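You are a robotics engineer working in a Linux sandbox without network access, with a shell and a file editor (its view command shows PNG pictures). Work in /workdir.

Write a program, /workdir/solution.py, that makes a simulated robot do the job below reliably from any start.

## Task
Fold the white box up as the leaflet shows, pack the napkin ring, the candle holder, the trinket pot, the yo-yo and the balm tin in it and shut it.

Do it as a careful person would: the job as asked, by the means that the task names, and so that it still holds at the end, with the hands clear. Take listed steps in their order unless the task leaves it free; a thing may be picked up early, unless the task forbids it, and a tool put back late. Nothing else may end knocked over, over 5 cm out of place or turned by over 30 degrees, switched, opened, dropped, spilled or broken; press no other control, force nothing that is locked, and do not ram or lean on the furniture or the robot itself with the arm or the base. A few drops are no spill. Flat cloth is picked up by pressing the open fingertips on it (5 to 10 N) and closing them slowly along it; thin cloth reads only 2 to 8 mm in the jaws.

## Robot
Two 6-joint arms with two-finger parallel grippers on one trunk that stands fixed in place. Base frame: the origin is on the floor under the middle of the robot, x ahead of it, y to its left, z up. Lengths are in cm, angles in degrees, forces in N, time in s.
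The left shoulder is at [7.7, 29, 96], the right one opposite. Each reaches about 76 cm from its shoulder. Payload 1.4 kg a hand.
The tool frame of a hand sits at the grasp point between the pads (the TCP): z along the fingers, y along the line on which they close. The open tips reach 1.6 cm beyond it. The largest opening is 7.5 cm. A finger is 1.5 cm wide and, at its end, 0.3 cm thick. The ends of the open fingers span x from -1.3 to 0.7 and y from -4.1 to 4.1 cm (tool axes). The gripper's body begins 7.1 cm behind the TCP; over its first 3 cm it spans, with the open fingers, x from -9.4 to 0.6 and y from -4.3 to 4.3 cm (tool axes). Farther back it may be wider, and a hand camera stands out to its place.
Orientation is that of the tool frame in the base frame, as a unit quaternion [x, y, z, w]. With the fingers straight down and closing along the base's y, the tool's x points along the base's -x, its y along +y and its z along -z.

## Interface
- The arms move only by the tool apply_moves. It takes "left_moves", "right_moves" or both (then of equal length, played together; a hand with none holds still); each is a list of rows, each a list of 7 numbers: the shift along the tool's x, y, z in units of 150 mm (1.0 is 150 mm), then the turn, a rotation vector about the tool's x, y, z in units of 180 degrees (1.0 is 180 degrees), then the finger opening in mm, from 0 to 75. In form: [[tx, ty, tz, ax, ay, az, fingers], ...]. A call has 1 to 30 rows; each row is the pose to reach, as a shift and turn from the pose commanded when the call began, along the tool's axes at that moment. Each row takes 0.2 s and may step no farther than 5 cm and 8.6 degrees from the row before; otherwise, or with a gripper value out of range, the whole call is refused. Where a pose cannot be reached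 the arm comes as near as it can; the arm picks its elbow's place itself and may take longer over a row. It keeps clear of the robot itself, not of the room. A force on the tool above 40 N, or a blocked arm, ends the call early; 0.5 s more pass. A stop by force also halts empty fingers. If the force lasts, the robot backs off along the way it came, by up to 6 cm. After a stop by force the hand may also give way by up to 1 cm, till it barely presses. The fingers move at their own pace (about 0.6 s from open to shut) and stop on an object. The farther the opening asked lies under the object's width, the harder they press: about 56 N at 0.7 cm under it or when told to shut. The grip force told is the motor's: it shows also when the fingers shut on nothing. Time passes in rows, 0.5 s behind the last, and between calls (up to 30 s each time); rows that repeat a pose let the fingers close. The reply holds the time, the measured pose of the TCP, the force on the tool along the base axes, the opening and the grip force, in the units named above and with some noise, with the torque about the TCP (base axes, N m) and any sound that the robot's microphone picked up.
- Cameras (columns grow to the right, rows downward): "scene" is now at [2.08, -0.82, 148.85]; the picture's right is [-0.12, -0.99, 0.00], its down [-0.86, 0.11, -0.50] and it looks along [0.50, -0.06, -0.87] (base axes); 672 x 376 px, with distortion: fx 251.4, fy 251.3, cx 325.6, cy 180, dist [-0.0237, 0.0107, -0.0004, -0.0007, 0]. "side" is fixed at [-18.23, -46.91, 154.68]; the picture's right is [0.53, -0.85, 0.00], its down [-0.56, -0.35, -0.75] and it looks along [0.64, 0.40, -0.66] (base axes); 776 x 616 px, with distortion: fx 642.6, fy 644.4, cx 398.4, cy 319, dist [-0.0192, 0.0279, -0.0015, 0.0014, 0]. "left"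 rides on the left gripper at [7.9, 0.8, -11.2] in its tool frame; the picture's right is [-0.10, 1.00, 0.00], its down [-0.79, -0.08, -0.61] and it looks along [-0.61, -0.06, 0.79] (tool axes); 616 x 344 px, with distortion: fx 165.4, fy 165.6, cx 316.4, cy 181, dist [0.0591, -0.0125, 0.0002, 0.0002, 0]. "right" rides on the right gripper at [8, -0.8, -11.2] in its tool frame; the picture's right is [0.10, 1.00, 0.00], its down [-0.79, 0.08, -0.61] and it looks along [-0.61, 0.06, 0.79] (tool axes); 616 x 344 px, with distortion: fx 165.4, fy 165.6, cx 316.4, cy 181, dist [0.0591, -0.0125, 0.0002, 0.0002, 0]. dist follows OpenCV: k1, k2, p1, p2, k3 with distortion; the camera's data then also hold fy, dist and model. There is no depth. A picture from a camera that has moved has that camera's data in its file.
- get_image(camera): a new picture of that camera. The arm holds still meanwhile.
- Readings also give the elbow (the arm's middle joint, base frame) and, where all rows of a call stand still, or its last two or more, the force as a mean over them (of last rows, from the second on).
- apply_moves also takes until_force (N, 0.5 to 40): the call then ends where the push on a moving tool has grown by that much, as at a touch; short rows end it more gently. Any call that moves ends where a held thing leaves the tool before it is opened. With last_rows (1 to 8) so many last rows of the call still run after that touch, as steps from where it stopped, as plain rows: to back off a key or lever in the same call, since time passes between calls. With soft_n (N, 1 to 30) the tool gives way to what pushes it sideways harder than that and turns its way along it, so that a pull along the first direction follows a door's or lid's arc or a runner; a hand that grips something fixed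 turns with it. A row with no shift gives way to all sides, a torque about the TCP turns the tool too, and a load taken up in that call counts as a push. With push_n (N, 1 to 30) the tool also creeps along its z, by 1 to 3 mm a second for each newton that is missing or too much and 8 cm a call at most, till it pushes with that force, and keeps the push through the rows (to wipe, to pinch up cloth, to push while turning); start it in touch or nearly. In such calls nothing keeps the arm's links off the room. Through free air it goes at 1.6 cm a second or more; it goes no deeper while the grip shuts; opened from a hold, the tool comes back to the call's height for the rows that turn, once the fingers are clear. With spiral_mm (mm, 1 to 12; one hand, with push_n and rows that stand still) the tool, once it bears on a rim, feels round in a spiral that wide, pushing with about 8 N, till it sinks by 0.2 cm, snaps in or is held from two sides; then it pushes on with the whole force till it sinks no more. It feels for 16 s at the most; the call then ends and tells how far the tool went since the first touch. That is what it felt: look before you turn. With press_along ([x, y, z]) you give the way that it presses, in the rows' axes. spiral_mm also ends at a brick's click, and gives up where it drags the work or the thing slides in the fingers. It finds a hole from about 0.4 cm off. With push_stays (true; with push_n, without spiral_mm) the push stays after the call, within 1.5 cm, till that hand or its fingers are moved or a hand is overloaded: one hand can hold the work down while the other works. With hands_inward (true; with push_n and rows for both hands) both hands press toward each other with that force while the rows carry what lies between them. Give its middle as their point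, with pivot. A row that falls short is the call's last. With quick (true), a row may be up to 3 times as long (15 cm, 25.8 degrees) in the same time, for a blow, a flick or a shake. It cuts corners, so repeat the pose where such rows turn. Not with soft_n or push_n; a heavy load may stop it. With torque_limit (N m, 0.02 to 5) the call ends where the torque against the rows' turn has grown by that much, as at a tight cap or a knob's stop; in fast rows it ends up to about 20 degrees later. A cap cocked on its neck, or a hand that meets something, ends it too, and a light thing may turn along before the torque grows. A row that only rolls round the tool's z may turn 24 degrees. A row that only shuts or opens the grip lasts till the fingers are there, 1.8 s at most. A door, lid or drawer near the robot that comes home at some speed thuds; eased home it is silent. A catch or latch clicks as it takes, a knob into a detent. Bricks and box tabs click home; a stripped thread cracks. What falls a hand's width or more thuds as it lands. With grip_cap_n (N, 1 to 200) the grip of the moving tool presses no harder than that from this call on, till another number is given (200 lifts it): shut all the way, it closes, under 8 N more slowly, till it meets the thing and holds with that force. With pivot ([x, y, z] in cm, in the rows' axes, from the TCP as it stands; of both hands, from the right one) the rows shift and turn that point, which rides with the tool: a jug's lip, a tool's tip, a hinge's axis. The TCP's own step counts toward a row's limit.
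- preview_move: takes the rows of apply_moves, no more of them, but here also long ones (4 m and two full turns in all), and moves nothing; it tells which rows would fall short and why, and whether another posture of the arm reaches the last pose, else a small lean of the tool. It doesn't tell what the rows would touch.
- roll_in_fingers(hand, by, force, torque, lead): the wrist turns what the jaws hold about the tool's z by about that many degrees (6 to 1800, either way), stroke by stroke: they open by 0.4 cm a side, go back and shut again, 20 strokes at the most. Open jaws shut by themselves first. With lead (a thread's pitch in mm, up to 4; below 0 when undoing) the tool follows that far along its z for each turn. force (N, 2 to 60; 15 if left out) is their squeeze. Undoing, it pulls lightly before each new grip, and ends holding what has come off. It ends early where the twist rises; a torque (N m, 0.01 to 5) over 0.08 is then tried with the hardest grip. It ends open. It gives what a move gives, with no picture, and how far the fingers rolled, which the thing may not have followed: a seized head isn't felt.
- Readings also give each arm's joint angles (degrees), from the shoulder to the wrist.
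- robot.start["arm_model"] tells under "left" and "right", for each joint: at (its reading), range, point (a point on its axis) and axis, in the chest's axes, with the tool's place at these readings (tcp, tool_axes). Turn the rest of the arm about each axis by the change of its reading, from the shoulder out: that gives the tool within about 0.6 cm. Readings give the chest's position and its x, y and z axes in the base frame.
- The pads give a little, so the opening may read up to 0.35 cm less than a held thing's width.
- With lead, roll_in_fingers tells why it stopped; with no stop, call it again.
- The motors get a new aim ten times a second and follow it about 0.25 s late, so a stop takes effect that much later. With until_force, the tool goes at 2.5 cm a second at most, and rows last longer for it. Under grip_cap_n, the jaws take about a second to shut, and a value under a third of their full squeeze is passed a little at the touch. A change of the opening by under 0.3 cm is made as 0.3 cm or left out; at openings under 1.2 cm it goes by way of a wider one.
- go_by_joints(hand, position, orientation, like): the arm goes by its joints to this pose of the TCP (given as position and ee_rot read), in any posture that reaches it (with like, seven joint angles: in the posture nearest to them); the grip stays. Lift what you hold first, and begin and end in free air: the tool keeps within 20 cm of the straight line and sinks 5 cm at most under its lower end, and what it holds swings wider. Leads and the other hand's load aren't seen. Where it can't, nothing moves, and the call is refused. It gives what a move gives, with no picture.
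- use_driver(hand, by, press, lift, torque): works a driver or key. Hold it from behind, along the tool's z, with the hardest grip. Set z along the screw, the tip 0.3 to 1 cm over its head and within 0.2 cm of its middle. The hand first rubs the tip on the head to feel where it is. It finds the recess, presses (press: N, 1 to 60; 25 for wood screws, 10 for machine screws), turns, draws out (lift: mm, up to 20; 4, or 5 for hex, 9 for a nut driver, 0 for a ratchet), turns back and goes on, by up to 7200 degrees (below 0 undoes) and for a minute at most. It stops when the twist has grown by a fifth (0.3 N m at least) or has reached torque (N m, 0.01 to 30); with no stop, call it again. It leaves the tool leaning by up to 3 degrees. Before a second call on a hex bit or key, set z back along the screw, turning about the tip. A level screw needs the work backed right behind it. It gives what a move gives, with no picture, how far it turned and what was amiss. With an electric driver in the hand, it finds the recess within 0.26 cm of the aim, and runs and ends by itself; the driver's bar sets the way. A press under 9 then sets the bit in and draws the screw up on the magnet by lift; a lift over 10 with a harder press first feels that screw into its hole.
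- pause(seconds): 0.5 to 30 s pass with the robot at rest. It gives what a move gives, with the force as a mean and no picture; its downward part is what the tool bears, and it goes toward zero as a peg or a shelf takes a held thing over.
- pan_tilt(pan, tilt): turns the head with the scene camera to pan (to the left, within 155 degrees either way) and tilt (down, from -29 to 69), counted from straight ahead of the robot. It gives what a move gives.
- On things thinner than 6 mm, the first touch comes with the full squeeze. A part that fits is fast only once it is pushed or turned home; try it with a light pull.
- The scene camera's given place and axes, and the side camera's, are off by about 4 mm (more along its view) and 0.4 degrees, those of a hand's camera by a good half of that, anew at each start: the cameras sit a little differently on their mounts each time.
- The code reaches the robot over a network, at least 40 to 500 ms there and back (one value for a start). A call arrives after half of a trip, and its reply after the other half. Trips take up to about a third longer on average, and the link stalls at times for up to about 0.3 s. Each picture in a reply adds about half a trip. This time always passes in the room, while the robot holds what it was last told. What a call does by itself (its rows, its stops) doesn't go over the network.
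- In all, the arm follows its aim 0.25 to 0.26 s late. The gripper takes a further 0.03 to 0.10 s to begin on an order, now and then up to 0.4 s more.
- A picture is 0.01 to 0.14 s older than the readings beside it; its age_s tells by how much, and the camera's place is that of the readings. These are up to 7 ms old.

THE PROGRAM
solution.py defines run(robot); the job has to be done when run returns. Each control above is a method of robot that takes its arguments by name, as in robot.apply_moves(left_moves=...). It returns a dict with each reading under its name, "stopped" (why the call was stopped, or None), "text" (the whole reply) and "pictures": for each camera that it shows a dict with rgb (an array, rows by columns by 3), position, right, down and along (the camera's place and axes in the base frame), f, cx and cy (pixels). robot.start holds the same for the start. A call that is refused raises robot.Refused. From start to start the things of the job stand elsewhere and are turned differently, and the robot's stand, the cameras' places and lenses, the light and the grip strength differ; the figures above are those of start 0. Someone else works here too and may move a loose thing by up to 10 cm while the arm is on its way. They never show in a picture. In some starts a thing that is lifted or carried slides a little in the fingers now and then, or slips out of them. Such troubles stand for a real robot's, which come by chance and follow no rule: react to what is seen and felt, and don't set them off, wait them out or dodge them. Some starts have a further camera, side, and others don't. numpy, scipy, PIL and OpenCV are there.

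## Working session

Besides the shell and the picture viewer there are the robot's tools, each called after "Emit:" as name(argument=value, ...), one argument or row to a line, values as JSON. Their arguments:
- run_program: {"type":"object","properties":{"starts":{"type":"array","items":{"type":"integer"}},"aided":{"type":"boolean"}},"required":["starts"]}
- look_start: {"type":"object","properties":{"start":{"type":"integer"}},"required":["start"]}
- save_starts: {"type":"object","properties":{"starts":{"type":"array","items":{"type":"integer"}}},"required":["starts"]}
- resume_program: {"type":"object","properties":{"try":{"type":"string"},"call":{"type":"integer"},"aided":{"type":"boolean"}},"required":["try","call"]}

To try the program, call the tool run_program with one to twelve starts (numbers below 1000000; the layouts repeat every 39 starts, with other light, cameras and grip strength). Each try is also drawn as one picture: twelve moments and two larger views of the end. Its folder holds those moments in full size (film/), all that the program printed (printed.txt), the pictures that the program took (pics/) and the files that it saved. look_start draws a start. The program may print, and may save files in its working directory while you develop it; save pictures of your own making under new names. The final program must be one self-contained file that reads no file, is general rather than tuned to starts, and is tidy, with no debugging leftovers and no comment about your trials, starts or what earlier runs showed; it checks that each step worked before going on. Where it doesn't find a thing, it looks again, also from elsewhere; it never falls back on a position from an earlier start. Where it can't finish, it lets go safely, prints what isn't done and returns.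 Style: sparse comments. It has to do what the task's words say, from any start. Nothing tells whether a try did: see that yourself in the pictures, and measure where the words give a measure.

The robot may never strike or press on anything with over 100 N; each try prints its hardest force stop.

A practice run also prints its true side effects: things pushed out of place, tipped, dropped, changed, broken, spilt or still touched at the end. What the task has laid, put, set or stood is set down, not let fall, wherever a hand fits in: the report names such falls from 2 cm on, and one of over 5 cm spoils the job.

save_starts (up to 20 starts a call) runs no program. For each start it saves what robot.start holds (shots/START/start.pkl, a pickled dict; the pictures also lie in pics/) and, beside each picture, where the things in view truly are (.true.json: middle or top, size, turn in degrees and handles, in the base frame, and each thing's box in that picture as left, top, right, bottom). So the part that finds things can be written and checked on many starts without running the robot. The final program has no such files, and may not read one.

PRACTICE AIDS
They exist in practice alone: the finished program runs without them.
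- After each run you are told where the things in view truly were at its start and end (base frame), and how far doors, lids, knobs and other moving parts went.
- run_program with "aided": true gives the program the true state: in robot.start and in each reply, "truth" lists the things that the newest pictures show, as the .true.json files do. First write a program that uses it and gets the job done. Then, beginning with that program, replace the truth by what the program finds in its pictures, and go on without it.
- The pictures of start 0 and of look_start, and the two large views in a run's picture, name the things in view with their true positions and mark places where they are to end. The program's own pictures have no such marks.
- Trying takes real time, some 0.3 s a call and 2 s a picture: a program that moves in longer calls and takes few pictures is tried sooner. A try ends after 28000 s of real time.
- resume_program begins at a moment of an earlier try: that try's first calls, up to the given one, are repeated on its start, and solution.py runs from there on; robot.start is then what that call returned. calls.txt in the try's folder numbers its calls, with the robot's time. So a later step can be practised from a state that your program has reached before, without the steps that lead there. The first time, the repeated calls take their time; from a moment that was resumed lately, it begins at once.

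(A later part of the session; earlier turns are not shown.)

```bash
cd /workdir; cat src/00_head.py src/20_box.py src/40_arm.py src/50_rig.py src/99_dev.py; cat ed.py build.sh
```

```text
"""Fold the white mailer box, pack five round things in it and shut it.

Lengths are in cm, angles in degrees, forces in N. The box's own frame has y from
the front wall to the lid; L and R in a panel's name mean its -x and +x side.
"""
import contextlib
import copy
import itertools
import math

import cv2
import numpy as np
from scipy.ndimage import distance_transform_edt, map_coordinates
from scipy.optimize import least_squares
from scipy.spatial import ConvexHull
from scipy.spatial.transform import Rotation as Rot

X, Y, Z = np.eye(3)
TABLE = 74.


class Failed(Exception):
    """A step did not work."""


class Blocked(Failed):
    """An arm was stopped or could not get there."""


class Moved(Failed):
    """Something is no longer where it was."""


# ---------------------------------------------------------------- the box

CARD = .3


def build_panels():
    """name: parent, a point on the crease, the crease's axis, outline in the flat blank."""
    def both(half):
        return half + [(-x, y) for x, y in half[::-1]]

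    panels = {
        'floor': (None, (0, 0), X, both([(7.65, -7.9), (7.65, 7.9)])),
        'front': ('floor', (0, -7.9), -X, both([(7.75, -13.02), (7.75, -7.9)])),
        'rim': ('front', (0, -13.02), -X, both([(7.4, -13.69), (7.4, -13.02)])),
        'inner': ('rim', (0, -13.69), -X, both([(2.4, -18.75), (2.6, -19.03), (5.75, -19.03), (5.95, -18.75),
                                                (7.15, -18.75), (7.4, -13.69)])),
        'back': ('floor', (0, 7.9), X, both([(7.65, 7.9), (7.65, 13.02)])),
        'lid': ('back', (0, 13.02), X, both([(7.2, 13.02), (7.2, 27.8)])),
        'flap': ('lid', (0, 27.8), X, both([(6.85, 27.8), (5.6, 32.05)]))}
    for s, n in ((-1, 'L'), (1, 'R')):
        for name, parent, at, axis, outline in (
                ('side', 'floor', (s * 7.65, 0), -s * Y, [(7.65, -7.57), (12.77, -7.57), (12.77, 7.57), (7.65, 7.57)]),
                ('front ear', 'side ' + n, (0, -7.57), -X,
                 [(7.95, -13.65), (11.6, -13.65), (12.6, -11.7), (12.6, -7.57), (7.95, -7.57)]),
                ('back ear', 'side ' + n, (0, 7.57), X, [(7.95, 7.57), (12.6, 7.57), (12.6, 11.5), (11.6, 13.45), (7.95, 13.45)]),
                ('wing', 'lid', (s * 7.2, 0), -s * Y,
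                 [(7.2, 13.7), (8.3, 14.1), (9.6, 15.1), (10.7, 16.6), (11.5, 18.2), (11.5, 25.5), (7.2, 27.2)])):
            panels[f'{name} {n}'] = parent, at, axis, [(s * x, y) for x, y in outline][::s]
    return panels


PANELS = build_panels()
NAMES = list(PANELS)


class Box:
    def __init__(self):
        self.c, self.yaw, self.a = np.array([0, 0, TABLE]), 0., dict.fromkeys(PANELS, 0.)

    @property
    def B(self):
        return rot(Z, self.yaw)

    def at(self, x, y, z=0.):
        return self.c + self.B @ [x, y, z]

    def pose(self, x, y, z, R):
        return self.at(x, y, z), self.B @ R

    def local(self, p):
        return (p - self.c) @ self.B

    def put(self, x, y, yaw):
        box = copy.copy(self)
        box.c, box.yaw = np.array([x, y, TABLE]), yaw
        return box

    def corners(self):
        return np.array([t + R @ [*p, 0] for name, (R, t) in self.frames().items() if name for p in PANELS[name][3]])

    def frames(self, **angles):
        frames = {None: (self.B, self.c + Z * CARD / 2)}
        for name, (parent, at, axis, _) in PANELS.items():
            R, t = frames[parent]
            A, p = rot(axis, angles.get(name, self.a[name])), np.array([*at, 0.])
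            frames[name] = R @ A, t + R @ (p - A @ p)
        return frames

    def on(self, name, x, y, z=0., **angles):
        """Where a point of the flat blank is once the creases are at these angles."""
        R, t = self.frames(**angles)[name]
        return t + R @ [x, y, z]

    def distance(self, P, standing=False):
        """How far each point is from the card, or from the panels that don't lie flat."""
        frames, least = self.frames(), np.full(len(P), 99.)
        for name, walls in zip(PANELS, PANEL_WALLS):
            R, t = frames[name]
            if not standing or any(abs(self.a[hinge]) > 3 for hinge in lineage(name)):
                Q = (P - t) @ R
                least = np.minimum(least, np.hypot(np.maximum(0, (Q[:, :2] @ walls[:, :2].T + walls[:, 2]).max(1)), Q[:, 2]))
        return least - CARD / 2


# ---------------------------------------------------------------- the arms

LAG = np.array([.05, .22, .22, .5, .4, .4])         # degrees that friction holds a joint back
STIFFNESS = np.array([350, 350, 350, 35, 20, 20.])  # N m per radian


class Arm:
    """Poses are those of the point midway between the fingertips, with the arm's errors taken out."""

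    def __init__(self, rig, hand):
        self.rig, self.hand = rig, hand
        self.error = np.zeros(15)  # joint offsets, base shift, camera mount
        self.grip = min(75., 10 * self.width)
        self.contact = TIP
        self.restart()
        self.adrift = False

    def restart(self):
        self.q = self.sent = self.read()
        self.aim, self.row = self.pose(), np.r_[self.q, self.grip]
        self.lead, self.trim, self.force = np.zeros(6), np.zeros(6), np.zeros(3)

    @property
    def width(self):
        return self.rig.last[self.hand + '_width']

    def read(self):
        last = self.rig.last
        return ik(self.hand, np.array(last[self.hand + '_position']), Rot.from_quat(last[self.hand + '_ee_rot']).as_matrix())

    def pose(self, q=None):
        p, R = fk(self.hand, (self.read() if q is None else q) + self.error[:6])
        return p + R @ TIP + self.error[6:9], R

    def joints(self, p, R):
        q = ik(self.hand, p - R @ TIP - self.error[6:9], R)
        return None if q is None else q - self.error[:6]

    def nearest_joints(self, p, R, guess):
        """Near the end of a joint's range the hand leans by a few degrees instead."""
        def misfit(q):
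            tip, axes = self.pose(q)
            return np.r_[(tip - p) * 200, turn_of(axes @ R.T)]

        q = self.joints(p, R)
        if slack_in_joints(q) >= 0:
            return q
        best = least_squares(misfit, np.clip(guess, *LIMITS.T), bounds=LIMITS.T, ftol=1e-5)
        if np.linalg.norm(best.fun) > 9:
            raise Blocked(f'the {self.hand} arm cannot reach {np.round(p)}')
        return best.x

    def parts(self, q=None, width=None):
        q = self.read() if q is None else q
        p, R = self.pose(q)
        true = ik(self.hand, p - R @ TIP, R)
        return arm_parts(self.hand, q if true is None else true, self.width if width is None else width)

    def bend(self, p, R):
        """The elbow's angle, as read or as it truly is. A stretched arm strays from its readings."""
        return min(0 if q is None else q[2] for q in (self.joints(p, R), ik(self.hand, p - R @ TIP, R)))

    def wind_up(self, q, force):
        """How far the soft joints must be sent past q for the contact point to push with force."""
        p, R, joints, axes = chain(self.hand, q)
        return np.degrees(np.sum(axes * np.cross(p + R @ self.contact - joints, force), 1) / 100 / STIFFNESS)

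    def dig(self, p, R, way):
        """How much harder the soft arm presses down for each newton of friction that it drags along way."""
        q = self.joints(p, R)
        if q is None:
            return 9.
        tcp, _, joints, axes = chain(self.hand, q)
        levers = np.cross(axes, tcp + R @ TIP - joints)
        give = levers.T / STIFFNESS @ levers
        return give[2] @ way / give[2, 2]

    def plan(self, *way, step=3., turn=7., hold=0, force=None, grip=None):
        """Rows through the poses (place, axes and perhaps a grip), ending with force and hold rows at rest."""
        stops, (p, R), grip = [], self.aim, self.grip if grip is None else grip
        for goal, axes, *new_grip in way:
            grip, swing = new_grip[0] if new_grip else grip, turn_of(R.T @ axes)
            n = math.ceil(max(1, np.linalg.norm(goal - p) / step, np.linalg.norm(swing) / turn))
            for t in np.arange(1, n + 1) / n:
                stops.append((self.nearest_joints(p + (goal - p) * t, R @ turned(swing * t), stops[-1][0] if stops else self.q), grip))
            p, R = goal, axes
        stops += [(stops[-1][0] if stops else self.q, grip)] * hold
        old, new, rows = self.force, self.force if force is None else np.array(force, float), []
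        for k, (q, g) in enumerate(stops):
            self.lead, self.q = np.clip(self.lead + (q - self.q) * 3, -LAG, LAG), q
            push = old + (new - old) * min(1, (k + 1) / max(1, len(stops) - hold / 2))
            rows.append(np.r_[np.clip(q + self.lead + self.trim + self.wind_up(q, push), *(LIMITS + [-.8, .8]).T), g, q])
        self.aim, self.force, self.grip = (p, R), new, grip
        return rows

    def move(self, *way, cap=None, push=None, **how):
        self.adrift |= push is not None
        self.rig.play({self: self.plan(*way, **how)}, cap, push)

    def to(self, p, **how):
        self.move((p, self.aim[1]), **how)

    def true_up(self):
        """Make up for what the arm trails its aim by in free air."""
        self.trim = self.trim + np.clip(self.q - self.read(), -3, 3) * np.repeat([.6, .3], 3)

    def press(self, force, hold=3):
        self.move(force=-Z * force, hold=hold)

    def top_up(self, force):
        """Press harder by what the reading lacks."""
        lack = force - self.rig.last[self.hand + '_wrist_force'][2]
        self.press(np.clip(1.3 * lack, 0, 9) - self.force[2], hold=4)

    def go(self, p, R, **how):
        """By the joints where the straight way is out of their range."""
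        try:
            rows = self.plan((p, R), **how)
        except Blocked:
            goal = self.joints(p, R)
            if slack_in_joints(goal) < 0:
                raise
            rows = self.plan(*(self.pose(q) for q in np.linspace(self.q, goal, 13)[1:]), **how)
        self.rig.play({self: rows})

    def swing(self, p, R, **how):
        """Through free air."""
        self.trim, self.contact = np.zeros(6), TIP
        self.recover()
        self.go(p, R, **how)

    def recover(self):
        """After a stop the robot's own idea of the commanded pose is only roughly known: set it anew."""
        if self.adrift:
            p, R = fk(self.hand, self.sent)
            try:
                self.rig.call('go_by_joints', hand=self.hand, position=p.tolist(), orientation=Rot.from_matrix(R).as_quat().tolist(),
                              like=self.rig.last[self.hand + '_joint angles'])
            except self.rig.robot.Refused as why:
                log('refused', why)  #D
                return
            self.adrift = False


def row_between(hand, q0, q1):
    (p0, R0), (p1, R1) = fk(hand, q0), fk(hand, q1)
    return np.r_[(p1 - p0) @ R0 / 15, turn_of(R0.T @ R1) / 180]


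class Rig:
    """The robot with both arms and its cameras, and what it knows of the box."""

    def __init__(self, robot):
        self.robot, self.last, self.heard, self.crowded = robot, robot.start, '', 0
        self.left, self.right = self.arms = Arm(self, 'left'), Arm(self, 'right')
        self.box = Box()
        self.head_error, self.sightings, self.box_places, self.views = np.zeros(6), [], [], []

    def call(self, name, **arguments):
        self.last = getattr(self.robot, name)(**arguments)
        self.heard += str(self.last.get('heard') or '')

    def play(self, plans, cap=None, push=None):
        """Run both arms' rows together, in calls and steps that the robot accepts."""
        while any(plans.values()):
            count = max(map(len, plans.values()))
            plans = {arm: rows + (rows or [arm.row])[-1:] * (count - len(rows)) for arm, rows in plans.items()}
            chunk, done = {arm: [] for arm in plans}, []
            while len(done) < 30 and (not done or done[-1] < count):
                k = done[-1] if done else 0
                ends = {arm: (chunk[arm][-1][:6] if done else arm.sent, rows[k]) for arm, rows in plans.items()}
                strides = [abs(row_between(arm.hand, q, row[:6])) for arm, (q, row) in ends.items()]
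                n = math.ceil(max(1, *(max(np.linalg.norm(s[:3]) * 15 / 4.6, np.linalg.norm(s[3:]) * 180 / 8.1) for s in strides)))
                for arm, (q, row) in ends.items():
                    chunk[arm].append(np.r_[q + (row[:6] - q) / n, row[6:]])
                done.append(k + (n == 1))
            moves = {arm.hand + '_moves': [[*row_between(arm.hand, arm.sent, row[:6]).tolist(), float(row[6])] for row in rows]
                     for arm, rows in chunk.items()}
            DEV.chunk = {arm.hand: rows for arm, rows in chunk.items()}  #D
            self.call('apply_moves', **moves, **{key: n for key, n in (('grip_cap_n', cap), ('push_n', push)) if n})
            for arm, rows in chunk.items():
                arm.sent, arm.row = rows[-1][:6], rows[-1]
            why, cap = self.last['stopped'] or next((key for key in self.last if 'out of reach' in key), ''), None
            if why:
                log('  !!', why, *[v for k, v in self.last.items() if 'out of reach' in k])  #D
                self.crowded = min(2, self.crowded + ('the other arm' in self.last['text']))
                for arm in self.arms:
                    arm.sent, arm.adrift = arm.read(), True
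                if 'left the tool' not in why:
                    for arm in self.arms:
                        arm.restart()
                    raise Blocked(why)
                # card that springs out of the jaws ends a call as well; go on from that row
                k = done[min(len(done), max(2, int(why.split('row ')[1].split()[0]))) - 2]
                plans = {arm: plans.get(arm, [])[k:] or [arm.row] for arm in self.arms}
            else:
                plans = {arm: rows[done[-1]:] for arm, rows in plans.items()}

    def camera_pose(self, camera, q, p, R, error):
        """Where a camera truly is that the robot believes to be at p, R."""
        if camera == 'scene':
            return p + error[:3], turned(error[3:]) @ R
        (p0, R0), (p1, R1) = fk(camera, q), fk(camera, q + error[:6])
        return p1 + error[6:9] + R1 @ ((p - p0) @ R0 + error[9:12]), R1 @ turned(error[12:]) @ R0.T @ R

    def view(self, camera):
        picture = self.robot.get_image(camera=camera)['pictures'][camera]
        arm = getattr(self, camera, None)
        u, _, v = np.linalg.svd(np.array([picture[k] for k in ('right', 'down', 'along')]).T)
        told = camera, arm and arm.read(), np.array(picture['position']), u @ v
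        p, R = self.camera_pose(*told, arm.error if arm else self.head_error)
        parts = [PLATFORM] + [part for a in self.arms for k, part in enumerate(a.parts()) if a is not arm or k < 4]
        view = View(picture, p, R, (.07, .12) if arm else (.03, .02), parts)
        view.told = told
        DEV.keep(picture, view, parts)  #D
        return view

    def sight(self, view):
        """Note where this camera is as seen from the flat blank."""
        view, share, count, H = straighten(view, self.box)
        log('  sight', view.told[0], round(share, 2), count, np.sqrt(np.diag(np.linalg.inv(H))[17:]))  #D
        if share < .85 or count < 70:
            return False
        spread = np.linalg.inv(H)[17:, 17:] + np.diag(np.repeat([.06, .12] if view.told[0] != 'scene' else [.01, .01], 3) ** 2)
        self.sightings.append((view.told, self.box.local(view.p), self.box.B.T @ view.R,
                               np.linalg.cholesky(np.linalg.inv(spread)).T, len(self.box_places) - 1))
        self.calibrate()
        return True

    def note_place(self, view):
        self.box_places.append(np.r_[self.box.c[:2], self.box.yaw])
        if not self.sight(view):
            self.box_places.pop()
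            raise Failed('I cannot see the box well')

    def calibrate(self):
        """Find the errors of arms and cameras that explain all sightings of the blank."""
        def unusual(hand, error):
            # with the hand ahead of the shoulder, the fingers lie near their readings however far the wrist is off
            shift = error[6:9] + fk(hand, AHEAD + error[:6])[0] - fk(hand, AHEAD)[0]
            return np.r_[error[:6], shift, error[9:]] / np.repeat([.7, 3, .3, .2, .25], 3)

        def misfit(x):
            errors = {'left': x[:15], 'right': x[15:30], 'scene': x[30:36]}
            rows = [unusual(hand, errors[hand]) for hand in SIDE] + [errors['scene'] / np.repeat([.5, .4], 3)]
            for told, p, R, weight, k in self.sightings:
                *centre, yaw = x[36 + 3 * k:39 + 3 * k]
                B, (p1, R1) = rot(Z, yaw), self.camera_pose(*told, errors[told[0]])
                rows.append(weight @ np.r_[B @ p + [*centre, TABLE] - p1, turn_of(B @ R @ R1.T)])
            return np.concatenate(rows + [(x[36:] - start[36:]) / 20])

        start = np.concatenate([self.left.error, self.right.error, self.head_error, *self.box_places])
        x = least_squares(misfit, start, x_scale='jac', ftol=1e-3).x
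        x = least_squares(misfit, x, x_scale='jac', ftol=1e-3, loss='soft_l1', f_scale=2).x
        log('     misfit before', misfit(start)[36:][6 * len(self.sightings) - 6:][:6], 'rms', np.sqrt(np.mean(misfit(x)[36:] ** 2)).round(2))  #D
        self.left.error, self.right.error, self.head_error = x[:15], x[15:30], x[30:36]
        self.box_places = list(x[36:].reshape(-1, 3))
        self.box.c[:2], self.box.yaw = x[-3:-1], x[-1]
        for arm in self.arms:
            arm.aim = arm.pose(arm.q)

    def find_box(self, view, area, yaws):
        """Look for the box all over an area; true if one of the best places fits."""
        tries = []
        for yaw in yaws:
            box = copy.deepcopy(self.box)
            tries.append((search(view, box, area, [yaw]), box))
        fits = []
        for _, box in sorted(tries, key=lambda t: -t[0])[:6]:
            share, count, _ = fit([copy.copy(view)], box, np.r_[2, 2, 5, self.crease_play()], [6, 5, 3, 2, 2])
            fits.append((share * min(1, count / 60), box))
        share, box = max(fits, key=lambda t: t[0])
        log('  find', round(share, 2), box.c, round(box.yaw, 1))  #D
        if share > .65:
            self.box.c, self.box.yaw = box.c, (box.yaw + 180) % 360 - 180
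        return share > .65

    def crease_play(self):
        """A pried crease's angle is only reckoned; the others are flat or have been measured."""
        return [6. if 3 < angle < 35 else 2. if abs(angle) > 3 else .2 for angle in map(self.box.a.get, NAMES[1:])]

    def look(self, *cameras, loose=None):
        """Bring the box's place up to date, and measure the loose creases, each within its range."""
        loose = loose or {}
        views = [self.view(camera) for camera in cameras]
        for attempt in range(3):
            box, seen = copy.deepcopy(self.box), [copy.copy(view) for view in views]
            share, count, H = fit(seen, box, np.r_[1, 1, 2, self.crease_play()], [8, 5, 3, 2], ~moved_by(loose))
            if share > .6 and count > 30 and (np.diag(np.linalg.inv(H))[:3] < [.04, .04, .3]).all():
                break
            log('  poor look', cameras, round(share, 2), count, np.diag(np.linalg.inv(H))[:3])  #D
            if 'scene' not in cameras:
                cameras, views = ('scene', *cameras), [self.view('scene')] + views
            elif not self.find_box(views[cameras.index('scene')], places(*self.box.c[:2], 13, 13, 1), self.box.yaw + np.arange(-42, 43, 6)):
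                raise Failed('I cannot see the box')
        else:
            raise Failed('I cannot see the box')
        for k, (name, span) in enumerate(loose.items()):
            box.a[name], support = scan(seen, box, name, *span, moved_by([name]) & ~moved_by(list(loose)[k + 1:]))
            log(f'     scan {name} {box.a[name]:.0f} support {support:.0f}')  #D
        if loose:
            fit(seen, box, np.r_[.2, .2, .5, [2. if abs(box.a[name]) > 3 or name in loose else .2 for name in NAMES[1:]]], [2, 2])
        moved = np.linalg.norm(box.c - self.box.c) + abs(box.yaw - self.box.yaw) / 4
        self.box.c, self.box.yaw, self.views = box.c, box.yaw, seen
        self.box.a.update({name: box.a[name] for name in loose})
        DEV.looked(cameras, share, count, moved, loose)  #D
        return moved


import pickle, builtins, time, traceback
np.set_printoptions(precision=2,suppress=True,linewidth=200)
LOG=open('log.txt','w'); DRYRUN='DRY' in globals()
def log(*a): builtins.print(*a,file=LOG,flush=True)
TRUE={'front':'front wall','rim':'wall top','inner':'inner wall','back':'back wall','lid':'lid','flap':'lid flap','side L':'left side','side R':'right side','front ear L':'left front ear','front ear R':'right front ear','back ear L':'left back ear','back ear R':'right back ear','wing L':'left lid wing','wing R':'right lid wing'}
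class Dev:
    def __init__(s): s.T={}; s.shots=[]; s.tag=''; s.touch=(); s.n=0; s.rig=None; s.fresh=set()
    def note(s,r):
        for t in r.get('truth') or []: s.T[t['name'].replace('white box ','')]=t; s.fresh.add(t['name'].replace('white box ',''))
    def keep(s,pic,view,parts): s.shots.append(dict(n=s.n,tag=s.tag,p=view.p,R=view.R,slack=view.slack,told=view.told,box=(s.rig.box.c.copy(),s.rig.box.yaw,dict(s.rig.box.a)),arms=[(a.hand,a.read(),a.error.copy(),a.width) for a in s.rig.arms],T=dict(s.T)))
    def step(s,tag,*touch):
        if tag.startswith(globals().get('STOP','zz')): log('== STOP',s.rig.last['time_s']); raise RuntimeError('stop')
        s.tag=tag; s.touch=touch; log('==',tag,f"#{s.n} t={s.rig.last['time_s']:.0f} real={time.time()-s.t0:.0f}")
    def failed(s):
        s.fails=getattr(s,'fails',0)+1
        if s.fails>globals().get('MAXFAIL',6): raise RuntimeError('too many failures')
    def now(s,n): return s.T.get(TRUE[n],{}).get('now',float('nan'))
    def looked(s,cams,share,count,moved,names):
        b=s.rig.box; t=s.T.get('white box')
        log('  ',f'#{s.n} look',*[c[0] for c in cams],f'{share:.2f}/{count} moved {moved:.2f}',b.c[:2],f'{b.yaw:.1f}',*(['err',b.c[:2]-t['centre'][:2],f"{b.yaw-t['yaw']:.1f}"] if t else []),*[f'| {n} {b.a[n]:.0f} ({s.now(n)})' for n in names])
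    def thing(s,name,foot,score,tag):
        b=s.rig.box; t=s.T.get(name); w=s.T.get('white box')
        log('  ',f'#{s.n}',tag,name,foot,f'{score:.2f}',*(['err',foot[:2]-t['centre'][:2],'in box',(np.array(t['centre'])-w['centre'])@rot(Z,w['yaw']),'tilt',t['tilt']] if t and w else []))
    def say(s,tag,*names,arms=None):
        r=s.rig; log('    ',tag,*[f'{n} {s.now(n)}' for n in names],*[f"| {a.hand[0]} {r.box.local(a.pose()[0])} e{(a.pose()[0]-a.aim[0])@r.box.B} F{r.last[a.hand+'_wrist_force']} w{a.width} {r.last[a.hand+'_finger_force']}" for a in (arms or r.arms)],r.last.get('heard') or '')
DEV=Dev(); DEV.t0=time.time()
_init=Rig.__init__
def _init2(s,robot): DEV.rig=s; _init(s,robot)
Rig.__init__=_init2
class Tape:
    def __init__(s,robot):
        s.r=robot; s.Refused=robot.Refused; s.tape=[]; s.old=[]
        if RESUME: s.old=pickle.load(open(f'/workdir/runs/{RESUME[0]}/tape.pkl','rb'))[:RESUME[1]+1]
        s.start=s.old[0][2] if s.old else robot.start; s.tape.append(('start',{},s.start)); DEV.note(s.start)
    def __getattr__(s,name):
        def call(**kw):
            n=len(s.tape)
            if n<len(s.old):
                assert s.old[n][0]==name,(n,name,s.old[n][0]); r=s.old[n][2]
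                for k,v in kw.items():
                    if k.endswith('moves') and (np.shape(v)!=np.shape(s.old[n][1].get(k)) or abs(np.array(v)-s.old[n][1][k]).max()>.004): log('REPLAY DIFFERS',n)
            else: r=getattr(s.r,name)(**kw)
            s.tape.append((name,kw,r)); DEV.n=n; DEV.note(r); return r
        return call
_run=run
def run(robot):
    t=Tape(robot)
    try: _run(t)
    except Exception: log(traceback.format_exc()); print('CRASH')
    log('END real',round(time.time()-DEV.t0),'cpu',round(time.process_time()))
    if not DRYRUN: pickle.dump(t.tape,open('tape.pkl','wb')); pickle.dump(DEV.shots,open('shots.pkl','wb'))
def sub(f,*pairs):
    f='/workdir/src/'+f; s=open(f).read()
    for a,b in zip(pairs[::2],pairs[1::2]):
        assert s.count(a)==1,(f,a,s.count(a)); s=s.replace(a,b)
    open(f,'w').write(s)
def cut(f,a,b,new):
    f='/workdir/src/'+f; s=open(f).read(); i=s.index(a); j=s.index(b,i+1) if b else len(s); open(f,'w').write(s[:i]+new+s[j:])
#!/bin/bash
# build.sh [extra.py|-] [try tapeidx]   dev build;  build.sh final
cd /workdir
if [ "$1" = final ]; then cat src/[0-8]*.py | grep -v '#D$' > solution.py; exit; fi
cat src/[0-8]*.py > solution.py
if [ -n "$1" ] && [ "$1" != - ]; then cat $1 >> solution.py; fi
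if [ -n "$2" ]; then echo "RESUME=('$2',$3)" >> solution.py; else echo "RESUME=None" >> solution.py; fi
cat src/99_dev.py >> solution.py
```

```bash
cd /workdir; for d in runs/0[567]*_*; do grep -A4 -H "FAILED.*slipped" $d/log.txt 2>/dev/null | grep -E "slipped|inside|scene|right" | cut -c1-190 | head -4; done | head -90; ls runs/076*; grep -n "THINGS =" -A4 src/*.py
```

```text
runs/055_start35/log.txt:  FAILED Moved('the candle holder has slipped out')
runs/055_start35/log.txt-   #47 scene balm tin [ 42.06 -24.58  74.  ] 0.88 err [0.46 0.32] in box [ 27.86 -42.36   0.8 ] tilt 0
runs/055_start35/log.txt-   #47 scene yo-yo [ 31.92 -14.32  74.  ] 0.89 err [0.02 0.38] in box [ 14.17 -39.09   1.  ] tilt 0
runs/055_start35/log.txt-   #47 scene candle holder [48.32 -3.24 74.  ] 0.58 err [0.52 0.36] in box [ 21.46 -21.12   0.9 ] tilt 0
runs/070_start23/log.txt:  FAILED Moved('the yo-yo has slipped out')
runs/070_start23/log.txt-   #63 scene balm tin [ 50.98 -23.24  74.  ] 0.78 err [-1.02 -0.24] in box [ 20.   -39.62   0.7 ] tilt 0
runs/070_start23/log.txt-   #63 scene yo-yo [48.32 -4.74 74.  ] 0.94 err [-1.28  0.06] in box [ 12.67 -22.79   0.9 ] tilt 0
runs/070_start23/log.txt-   #63 scene candle holder [56.4 -6.5 74. ] 0.71 err [-1.1  0. ] in box [ 20.74 -22.25   0.8 ] tilt 0
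runs/070_start24/log.txt:  FAILED Moved('the napkin ring has slipped out')
runs/070_start24/log.txt-   #426 inside napkin ring [40.3   7.08 74.3 ] 0.12 err [6.3  9.08] in box [ -5.84 -13.7    0.9 ] tilt 0
runs/070_start24/log.txt-   #426 inside balm tin [42.87 15.82 74.3 ] 0.82 err [-0.13 -0.88] in box [3.48 4.84 1.1 ] tilt 0
runs/070_start4/log.txt:  FAILED Moved('the yo-yo has slipped out')
runs/070_start4/log.txt-   #435 inside yo-yo [44.19 16.41 74.3 ] 0.00 err [ 2.69 20.71] in box [  2.3 -15.6   1. ] tilt 0
runs/070_start4/log.txt-   #435 inside balm tin [42.39 15.5  74.3 ] 0.84 err [-0.51 -0.3 ] in box [3.7 4.5 1.1] tilt 0
runs/071_start27/log.txt:  FAILED Moved('the balm tin has slipped out')
runs/071_start27/log.txt-   #400 inside balm tin [35.03 10.47 74.3 ] 0.00 err [-14.37  17.77] in box [  9.8 -15.6   2. ] tilt 39
runs/071_start27/log.txt-   #402 scene balm tin [49.48 -8.08 74.  ] 0.92 err [ 0.08 -0.78] in box [  9.8 -15.6   2. ] tilt 39
runs/072_start46/log.txt:  FAILED Moved('the napkin ring has slipped out')
runs/072_start46/log.txt-   #470 inside napkin ring [44.06  6.3  74.3 ] 0.13 err [-5.34 21.4 ] in box [  9.9 -26.4   0.9] tilt 0
runs/072_start46/log.txt-   #470 inside balm tin [42.49 16.19 74.3 ] 0.83 err [-0.31 -0.21] in box [3.3 5.1 1.1] tilt 0
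runs/072_start47/log.txt:  FAILED Moved('the candle holder has slipped out')
runs/072_start47/log.txt-   #360 inside candle holder [40.38 13.79 74.3 ] 0.01 err [-11.12  25.69] in box [ 11.86 -20.3    0.9 ] tilt 0
runs/072_start47/log.txt-   #360 inside balm tin [42.78 13.77 74.3 ] 0.82 err [-0.72 -0.03] in box [3.41 5.26 1.1 ] tilt 0
runs/076_start1110/log.txt:  FAILED Moved('the balm tin has slipped out')
runs/076_start1110/log.txt-   #347 inside balm tin [43.9   8.87 74.3 ] 0.70 err [0.1  0.17] in box [4.7 0.7 1.1] tilt 0
runs/076_start1110/log.txt-== pick yo-yo right 12 33 #347 t=632 real=792
runs/076_start1005:
calls.txt
film
film.png
log.txt
pics
printed.txt
shots.pkl
solution.py
tape.pkl

runs/076_start1009:
calls.txt
film
film.png
log.txt
pics
printed.txt
shots.pkl
solution.py
tape.pkl

runs/076_start1029:
calls.txt
film
film.png
log.txt
pics
printed.txt
shots.pkl
solution.py
tape.pkl

runs/076_start1032:
calls.txt
film
film.png
log.txt
pics
printed.txt
shots.pkl
solution.py
tape.pkl

runs/076_start1044:
calls.txt
film
film.png
log.txt
pics
printed.txt
shots.pkl
solution.py
tape.pkl

runs/076_start1071:
calls.txt
film
film.png
log.txt
pics
printed.txt
shots.pkl
solution.py
tape.pkl

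runs/076_start1083:
calls.txt
film
film.png
log.txt
pics
printed.txt
shots.pkl
solution.py
tape.pkl

runs/076_start1110:
calls.txt
film
film.png
log.txt
pics
printed.txt
shots.pkl
solution.py
tape.pkl
src/35_room.py:3:THINGS = {
src/35_room.py-4-    'balm tin': (2.4, 1.9, 2.4, [(.8, 2., (-.06, -.56, .45), (.08, .28, .5))]),
src/35_room.py-5-    'yo-yo': (2.5, 2.1, 2.45, [(.8, 2., (.72, .02, -.52), (.2, .12, .45))]),
src/35_room.py-6-    'candle holder': (2.7, 2.1, 1.85, [(.5, 1.4, (-.23, .21, .7), (.07, .07, .45)), (2.15, 2.5, (-.05, -.06, -.45), (.08, .1, .35))]),
src/35_room.py-7-    'napkin ring': (2.3, 2., 2.3, [(1.7, 2.05, (-.17, .12, .45), (.07, .07, .45)), (.3, 1., (-.1, .08, -.85), (.18, .15, .4))]),
```

```bash
cd /workdir; sed -n '/^THINGS/,$p' src/30_see.py; cat runs/076_*1110*/printed.txt | tail -20
```

```text
CRASH
```

```bash
cd /workdir; cat src/35_room.py; grep -n -A60 "pack balm tin" runs/076_start1110/log.txt | cut -c1-200 | head -90
```

```text
# name: radius, height, radius of the clearest rim, and rings of a tint (from, to, tint, spread);
# a second ring's brightness counts from the first one's
THINGS = {
    'balm tin': (2.4, 1.9, 2.4, [(.8, 2., (-.06, -.56, .45), (.08, .28, .5))]),
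    'yo-yo': (2.5, 2.1, 2.45, [(.8, 2., (.72, .02, -.52), (.2, .12, .45))]),
    'candle holder': (2.7, 2.1, 1.85, [(.5, 1.4, (-.23, .21, .7), (.07, .07, .45)), (2.15, 2.5, (-.05, -.06, -.45), (.08, .1, .35))]),
    'napkin ring': (2.3, 2., 2.3, [(1.7, 2.05, (-.17, .12, .45), (.07, .07, .45)), (.3, 1., (-.1, .08, -.85), (.18, .15, .4))]),
    'trinket pot': (2.2, 2.2, 2.2, [(.7, 1.7, (.04, .125, -.42), (.07, .06, .35))])}
LEAFLET_LEAN = .42


def circle(degrees):
    return np.stack([np.cos(np.radians(degrees)), np.sin(np.radians(degrees)), 0 * degrees], -1)


def spot(view, name, feet):
    """Which of these places a thing most likely stands on, and how well it matches."""
    _, height, _, rings = THINGS[name]
    score, level = np.ones(len(feet)), 0
    for low, high, tint, spread in rings:
        ring = (np.linspace(low, high, 3)[:, None, None] * circle(np.arange(0, 360, 30.))).reshape(-1, 3)
        tints, ok = view.tints(feet[:, None] + Z * height + ring)
        like = np.sum(np.sqrt(likeness(tints - level, tint, spread)) * ok, 1) / np.maximum(ok.sum(1), .7 * len(ring))
        score = np.minimum(score, like ** 2)
        level = tints.mean(1, keepdims=True) * Z
    return feet[score.argmax()], score.max()


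def pinpoint(view, name, foot):
    """Go by the far half of the top's rim, the only edge that the thing's own side does not blur."""
    _, height, rim, rings = THINGS[name]
    away = foot - view.p
    arc = circle(np.degrees(np.arctan2(away[1], away[0])) + np.arange(-100, 101, 8.))
    gap = max(.15, 1.1 * np.linalg.norm(away) / view.f[0])
    near = foot + cuboid(np.arange(-1.2, 1.21, .08), np.arange(-1.2, 1.21, .08), [0.])
    (inside, ok), (outside, ok_too) = (view.tints(near[:, None] + Z * height + arc * r) for r in (rim - gap, rim + gap))
    way = unit(np.multiply(rings[0][2], [1, 1, .15]))
    edge = np.sum(np.sqrt(np.clip((inside - outside) @ way, 0, .6)) * ok * ok_too, 1)
    return near[edge.argmax()] if (ok & ok_too).mean() > .6 else foot


class Room:
    """Where there is bare table, and how far the leaflet lets a hand go."""

    def __init__(self, view, box):
        self.xs, self.ys = np.arange(10, 90, .5), np.arange(-55, 60, .5)
        grid = np.stack(np.meshgrid(self.xs, self.ys, [TABLE], indexing='ij'), -1)[:, :, 0]
        tints, ok = view.tints(grid)
        like = likeness(tints, 0, (.1, .1, .9))
        blank = box.distance(grid.reshape(-1, 3)).reshape(like.shape) < 1
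        disc = cv2.getStructuringElement(cv2.MORPH_ELLIPSE, (19, 19))
        top = cv2.morphologyEx(((like > .4) & ok | blank).astype(np.uint8), cv2.MORPH_OPEN, np.ones((5, 5), np.uint8))
        top = cv2.morphologyEx(cv2.morphologyEx(top, cv2.MORPH_CLOSE, disc), cv2.MORPH_OPEN, disc)
        labels = cv2.connectedComponents(top)[1]
        top = labels == labels[self.cell(box.c)]
        self.inland = distance_transform_edt(top) / 2
        beyond = ~top & ok & (self.xs[:, None] > 42)
        self.far = np.where(top.any(0) & beyond.any(0), self.xs[beyond.argmax(0)], 90)
        self.right = self.ys[np.argmax(top.sum(0) > 60)]
        self.far[self.ys < self.right + 4] = 90
        near_top = (distance_transform_edt(~top) < 8) & (self.xs[:, None] < self.far - 1) & (self.ys < 40)
        self.feet = grid[near_top]

    def cell(self, P):
        return tuple(np.clip(np.rint((P[..., k] - axis[0]) * 2).astype(int), 0, len(axis) - 1) for k, axis in enumerate((self.xs, self.ys)))

    def to_leaflet(self, P):
        aside = np.arange(-6, 7)
        ahead = self.far[self.cell(P[:, None] + aside[:, None] * Y)[1]] + (P[:, 2:] - TABLE) * LEAFLET_LEAN - P[:, :1]
        return np.maximum(.9 * ahead, abs(aside)).min()

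    def gap(self, parts):
        """The least distance of an arm from leaflet, platform and table; the fingers may touch the table."""
        hand = np.concatenate(parts[:6])
        platform = np.maximum(0, np.c_[hand[:, 0] - 17.3, abs(hand[:, 1]) - 45.5, abs(hand[:, 2] - 86.5) - 3])
        return min(self.to_leaflet(np.concatenate(parts[:6] + parts[8:])), np.linalg.norm(platform, axis=1).min(),
                   np.concatenate(parts[2:6])[:, 2].min() - TABLE + 1)


261:== pack balm tin #335 t=608 real=768
262-     carry | r [ 12.23 -14.85   4.04] e[ 0.17  0.06 -0.06] F[-2.9, -1.1, -1.0] w4.64 17.3 
263-  !! stopped in row 15 (right hand): the held thing left the tool; the commanded pose is now the measured one
264-     carry | r [2.39 4.69 7.46] e[ 0.09  0.09 -0.04] F[-5.0, -3.8, 0.1] w0.0 37.9 
265-  FAILED Moved('the balm tin has slipped out')
266-   #345 look s 0.99/284 moved 0.01 [39.1   7.99] -0.2 err [-0.   -0.01] -0.2
267-   #347 look r 0.92/135 moved 0.04 [39.1   7.98] -0.1 err [-0.   -0.02] -0.1
268-   #347 inside balm tin [43.9   8.87 74.3 ] 0.70 err [0.1  0.17] in box [4.7 0.7 1.1] tilt 0
269-== pick yo-yo right 12 33 #347 t=632 real=792
270-   #349 right yo-yo [ 50.22 -20.7   74.  ] 0.70 err [-0.28 -0.2 ] in box [ 11.4 -28.5   1. ] tilt 0
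271-     gripped | r [ 11.27 -28.54   1.07] e[ 0.08  0.12 -0.03] F[-1.5, 0.4, 1.9] w4.84 14.6 
272-== pack yo-yo #352 t=644 real=801
273-     carry | r [  7.5  -14.53   4.35] e[0.14 0.04 0.05] F[-4.8, -2.9, 0.9] w4.84 15.0 
274-     carry | r [2.09 4.47 7.64] e[-0.11 -0.03 -0.06] F[-5.6, -6.3, 0.2] w4.84 14.5 
275-     carry | r [2.16 4.79 2.83] e[-0.04  0.29  0.33] F[-0.8, 0.1, 4.1] w4.85 15.5 
276-   #356 down yo-yo [41.31 12.47 74.3 ] 0.00 err [ 0.11 -0.13] in box [2.1 4.6 1.4] tilt 3
277-   #362 look r 0.95/141 moved 0.76 [39.68  8.42] -0.2 err [-0.12  0.02] -0.2
278-   #362 inside yo-yo [42.4  13.21 74.3 ] 0.84 err [0.   0.11] in box [2.6 4.7 1.3] tilt 0
279-   #362 inside balm tin [44.48  8.4  74.3 ] 0.81 err [ 0.08 -0.  ] in box [4.6 0.  1.1] tilt 0
280-== pick candle holder right 16 21 #362 t=664 real=826
281-   #364 right candle holder [ 39.8  -20.04  74.  ] 0.75 err [-0.1  -0.24] in box [  0.1 -28.2   0.9] tilt 0
282-     gripped | r [  0.34 -28.49   1.09] e[ 0.12 -0.03 -0.01] F[-0.3, -0.6, 3.4] w5.3 12.0 
283-== pack candle holder #367 t=676 real=836
284-     carry | r [ -0.6  -15.26   4.4 ] e[0.06 0.09 0.1 ] F[-4.2, -1.7, 0.5] w5.3 12.0 
285-     carry | r [-1.84  4.26  7.82] e[ 0.16 -0.04  0.12] F[-5.0, -7.1, -0.3] w5.3 12.4 
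286-     carry | r [-2.08  4.23  2.6 ] e[-0.08 -0.07  0.1 ] F[0.4, -1.0, 2.4] w5.3 12.3 
287-   #371 down candle holder [37.7  12.73 74.3 ] 0.00 err [0.1  0.53] in box [-2.2  3.8  1.2] tilt 0
288-   #377 look r 0.91/126 moved 0.26 [39.83  8.32] -0.5 err [ 0.13 -0.08] -0.5
289-   #377 inside candle holder [36.27 11.95 74.3 ] 0.66 err [0.07 0.15] in box [-3.5  3.4  1.2] tilt 0
290-   #377 inside balm tin [44.64  8.57 74.3 ] 0.74 err [0.24 0.27] in box [ 4.7 -0.1  1.1] tilt 0
291-   #377 inside yo-yo [44.08 13.38 74.3 ] 0.84 err [ 0.38 -0.02] in box [4.  5.  1.3] tilt 0
292-== pick napkin ring right 26 21 #377 t=697 real=858
293-   #379 right napkin ring [ 43.72 -11.28  74.  ] 0.61 err [-0.18 -0.18] in box [  4.2 -19.5   0.9] tilt 0
294-     gripped | r [  4.21 -19.48   1.1 ] e[0.14 0.08 0.1 ] F[-3.5, -2.8, 1.0] w4.46 14.6 
295-== pack napkin ring #382 t=709 real=868
296-     carry | r [  3.61 -14.66   4.37] e[0.04 0.11 0.17] F[-5.3, -2.7, 0.6] w4.46 14.8 
297-     carry | r [ 2.41 -3.61  7.63] e[ 0.01 -0.01  0.03] F[-4.4, -3.7, 0.5] w4.46 14.6 
298-     carry | r [ 2.32 -3.69  2.4 ] e[-0.08 -0.09  0.  ] F[-1.2, -1.0, 2.2] w4.46 15.1 
299-   #386 down napkin ring [42.2  4.7 74.3] 0.00 err [-0.1 -0.1] in box [ 2.6 -3.6  1.2] tilt 0
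300-   #392 look r 0.90/133 moved 0.09 [39.79  8.3 ] -0.4 err [ 0.09 -0.1 ] -0.4
301-   #392 inside napkin ring [43.97  4.38 74.3 ] 0.52 err [ 0.17 -0.02] in box [ 4.1 -4.   1.2] tilt 0
302-   #392 inside balm tin [44.9   8.87 74.3 ] 0.79 err [-0.   -0.03] in box [5.2 0.5 1.1] tilt 0
303-   #392 inside yo-yo [44.03 13.38 74.3 ] 0.81 err [ 0.33 -0.22] in box [4.  5.2 1.3] tilt 0
304-   #392 inside candle holder [36.22 11.93 74.3 ] 0.66 err [0.02 0.13] in box [-3.5  3.4  1.2] tilt 0
305-== pick trinket pot right 49 27 #392 t=728 real=894
306-   #394 right trinket pot [ 31.72 -21.52  74.  ] 0.78 err [-0.48 -0.42] in box [ -7.5 -29.5   1. ] tilt 0
307-     gripped | r [ -7.96 -29.83   1.07] e[-0.08  0.04 -0.13] F[2.9, -0.2, 1.0] w4.35 13.3 
308-== pack trinket pot #397 t=740 real=905
309-     carry | r [ -4.85 -14.8    4.58] e[-0.06 -0.01  0.18] F[-3.3, -2.0, 1.7] w4.35 13.3 
310-     carry | r [-2.46 -3.53  7.78] e[ 0.04  0.12 -0.02] F[-3.9, -4.5, -0.3] w4.35 13.5 
311-     carry | r [-2.6  -3.79  2.32] e[-0.1  -0.14 -0.28] F[0.4, -0.2, 1.3] w4.35 12.8 
312-   #401 down trinket pot [37.27  4.67 74.3 ] 0.00 err [-0.13 -0.43] in box [-2.3 -3.3  1.4] tilt 1
313-   #407 look r 0.89/125 moved 0.15 [39.73  8.42] -0.3 err [0.03 0.02] -0.3
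314-   #407 inside trinket pot [36.12  5.14 74.3 ] 0.43 err [ 0.32 -0.06] in box [-3.9 -3.2  1.3] tilt 0
315-   #407 inside balm tin [44.84  9.   74.3 ] 0.77 err [-0.06  0.1 ] in box [5.2 0.5 1.1] tilt 0
316-   #407 inside yo-yo [43.66 13.51 74.3 ] 0.83 err [-0.04 -0.09] in box [4.  5.2 1.3] tilt 0
317-   #407 inside candle holder [36.15 12.04 74.3 ] 0.66 err [-0.05  0.24] in box [-3.5  3.4  1.2] tilt 0
318-   #407 inside napkin ring [43.92  4.5  74.3 ] 0.51 err [0.12 0.1 ] in box [ 4.1 -4.   1.2] tilt 0
319-== tow 39.0 -1.5 #407 t=759 real=924
320-   #409 look r 0.97/221 moved 0.19 [39.67  8.46] 0.2 err [-0.03  0.06] 0.2
321-     pinched front 89.7 rim 87.9 inner 92.6 | r [-2.25 -7.6   3.52] e[ 0.05 -0.05 -0.08] F[-1.1, -2.2, 3.8] w0.92 19.6 
```

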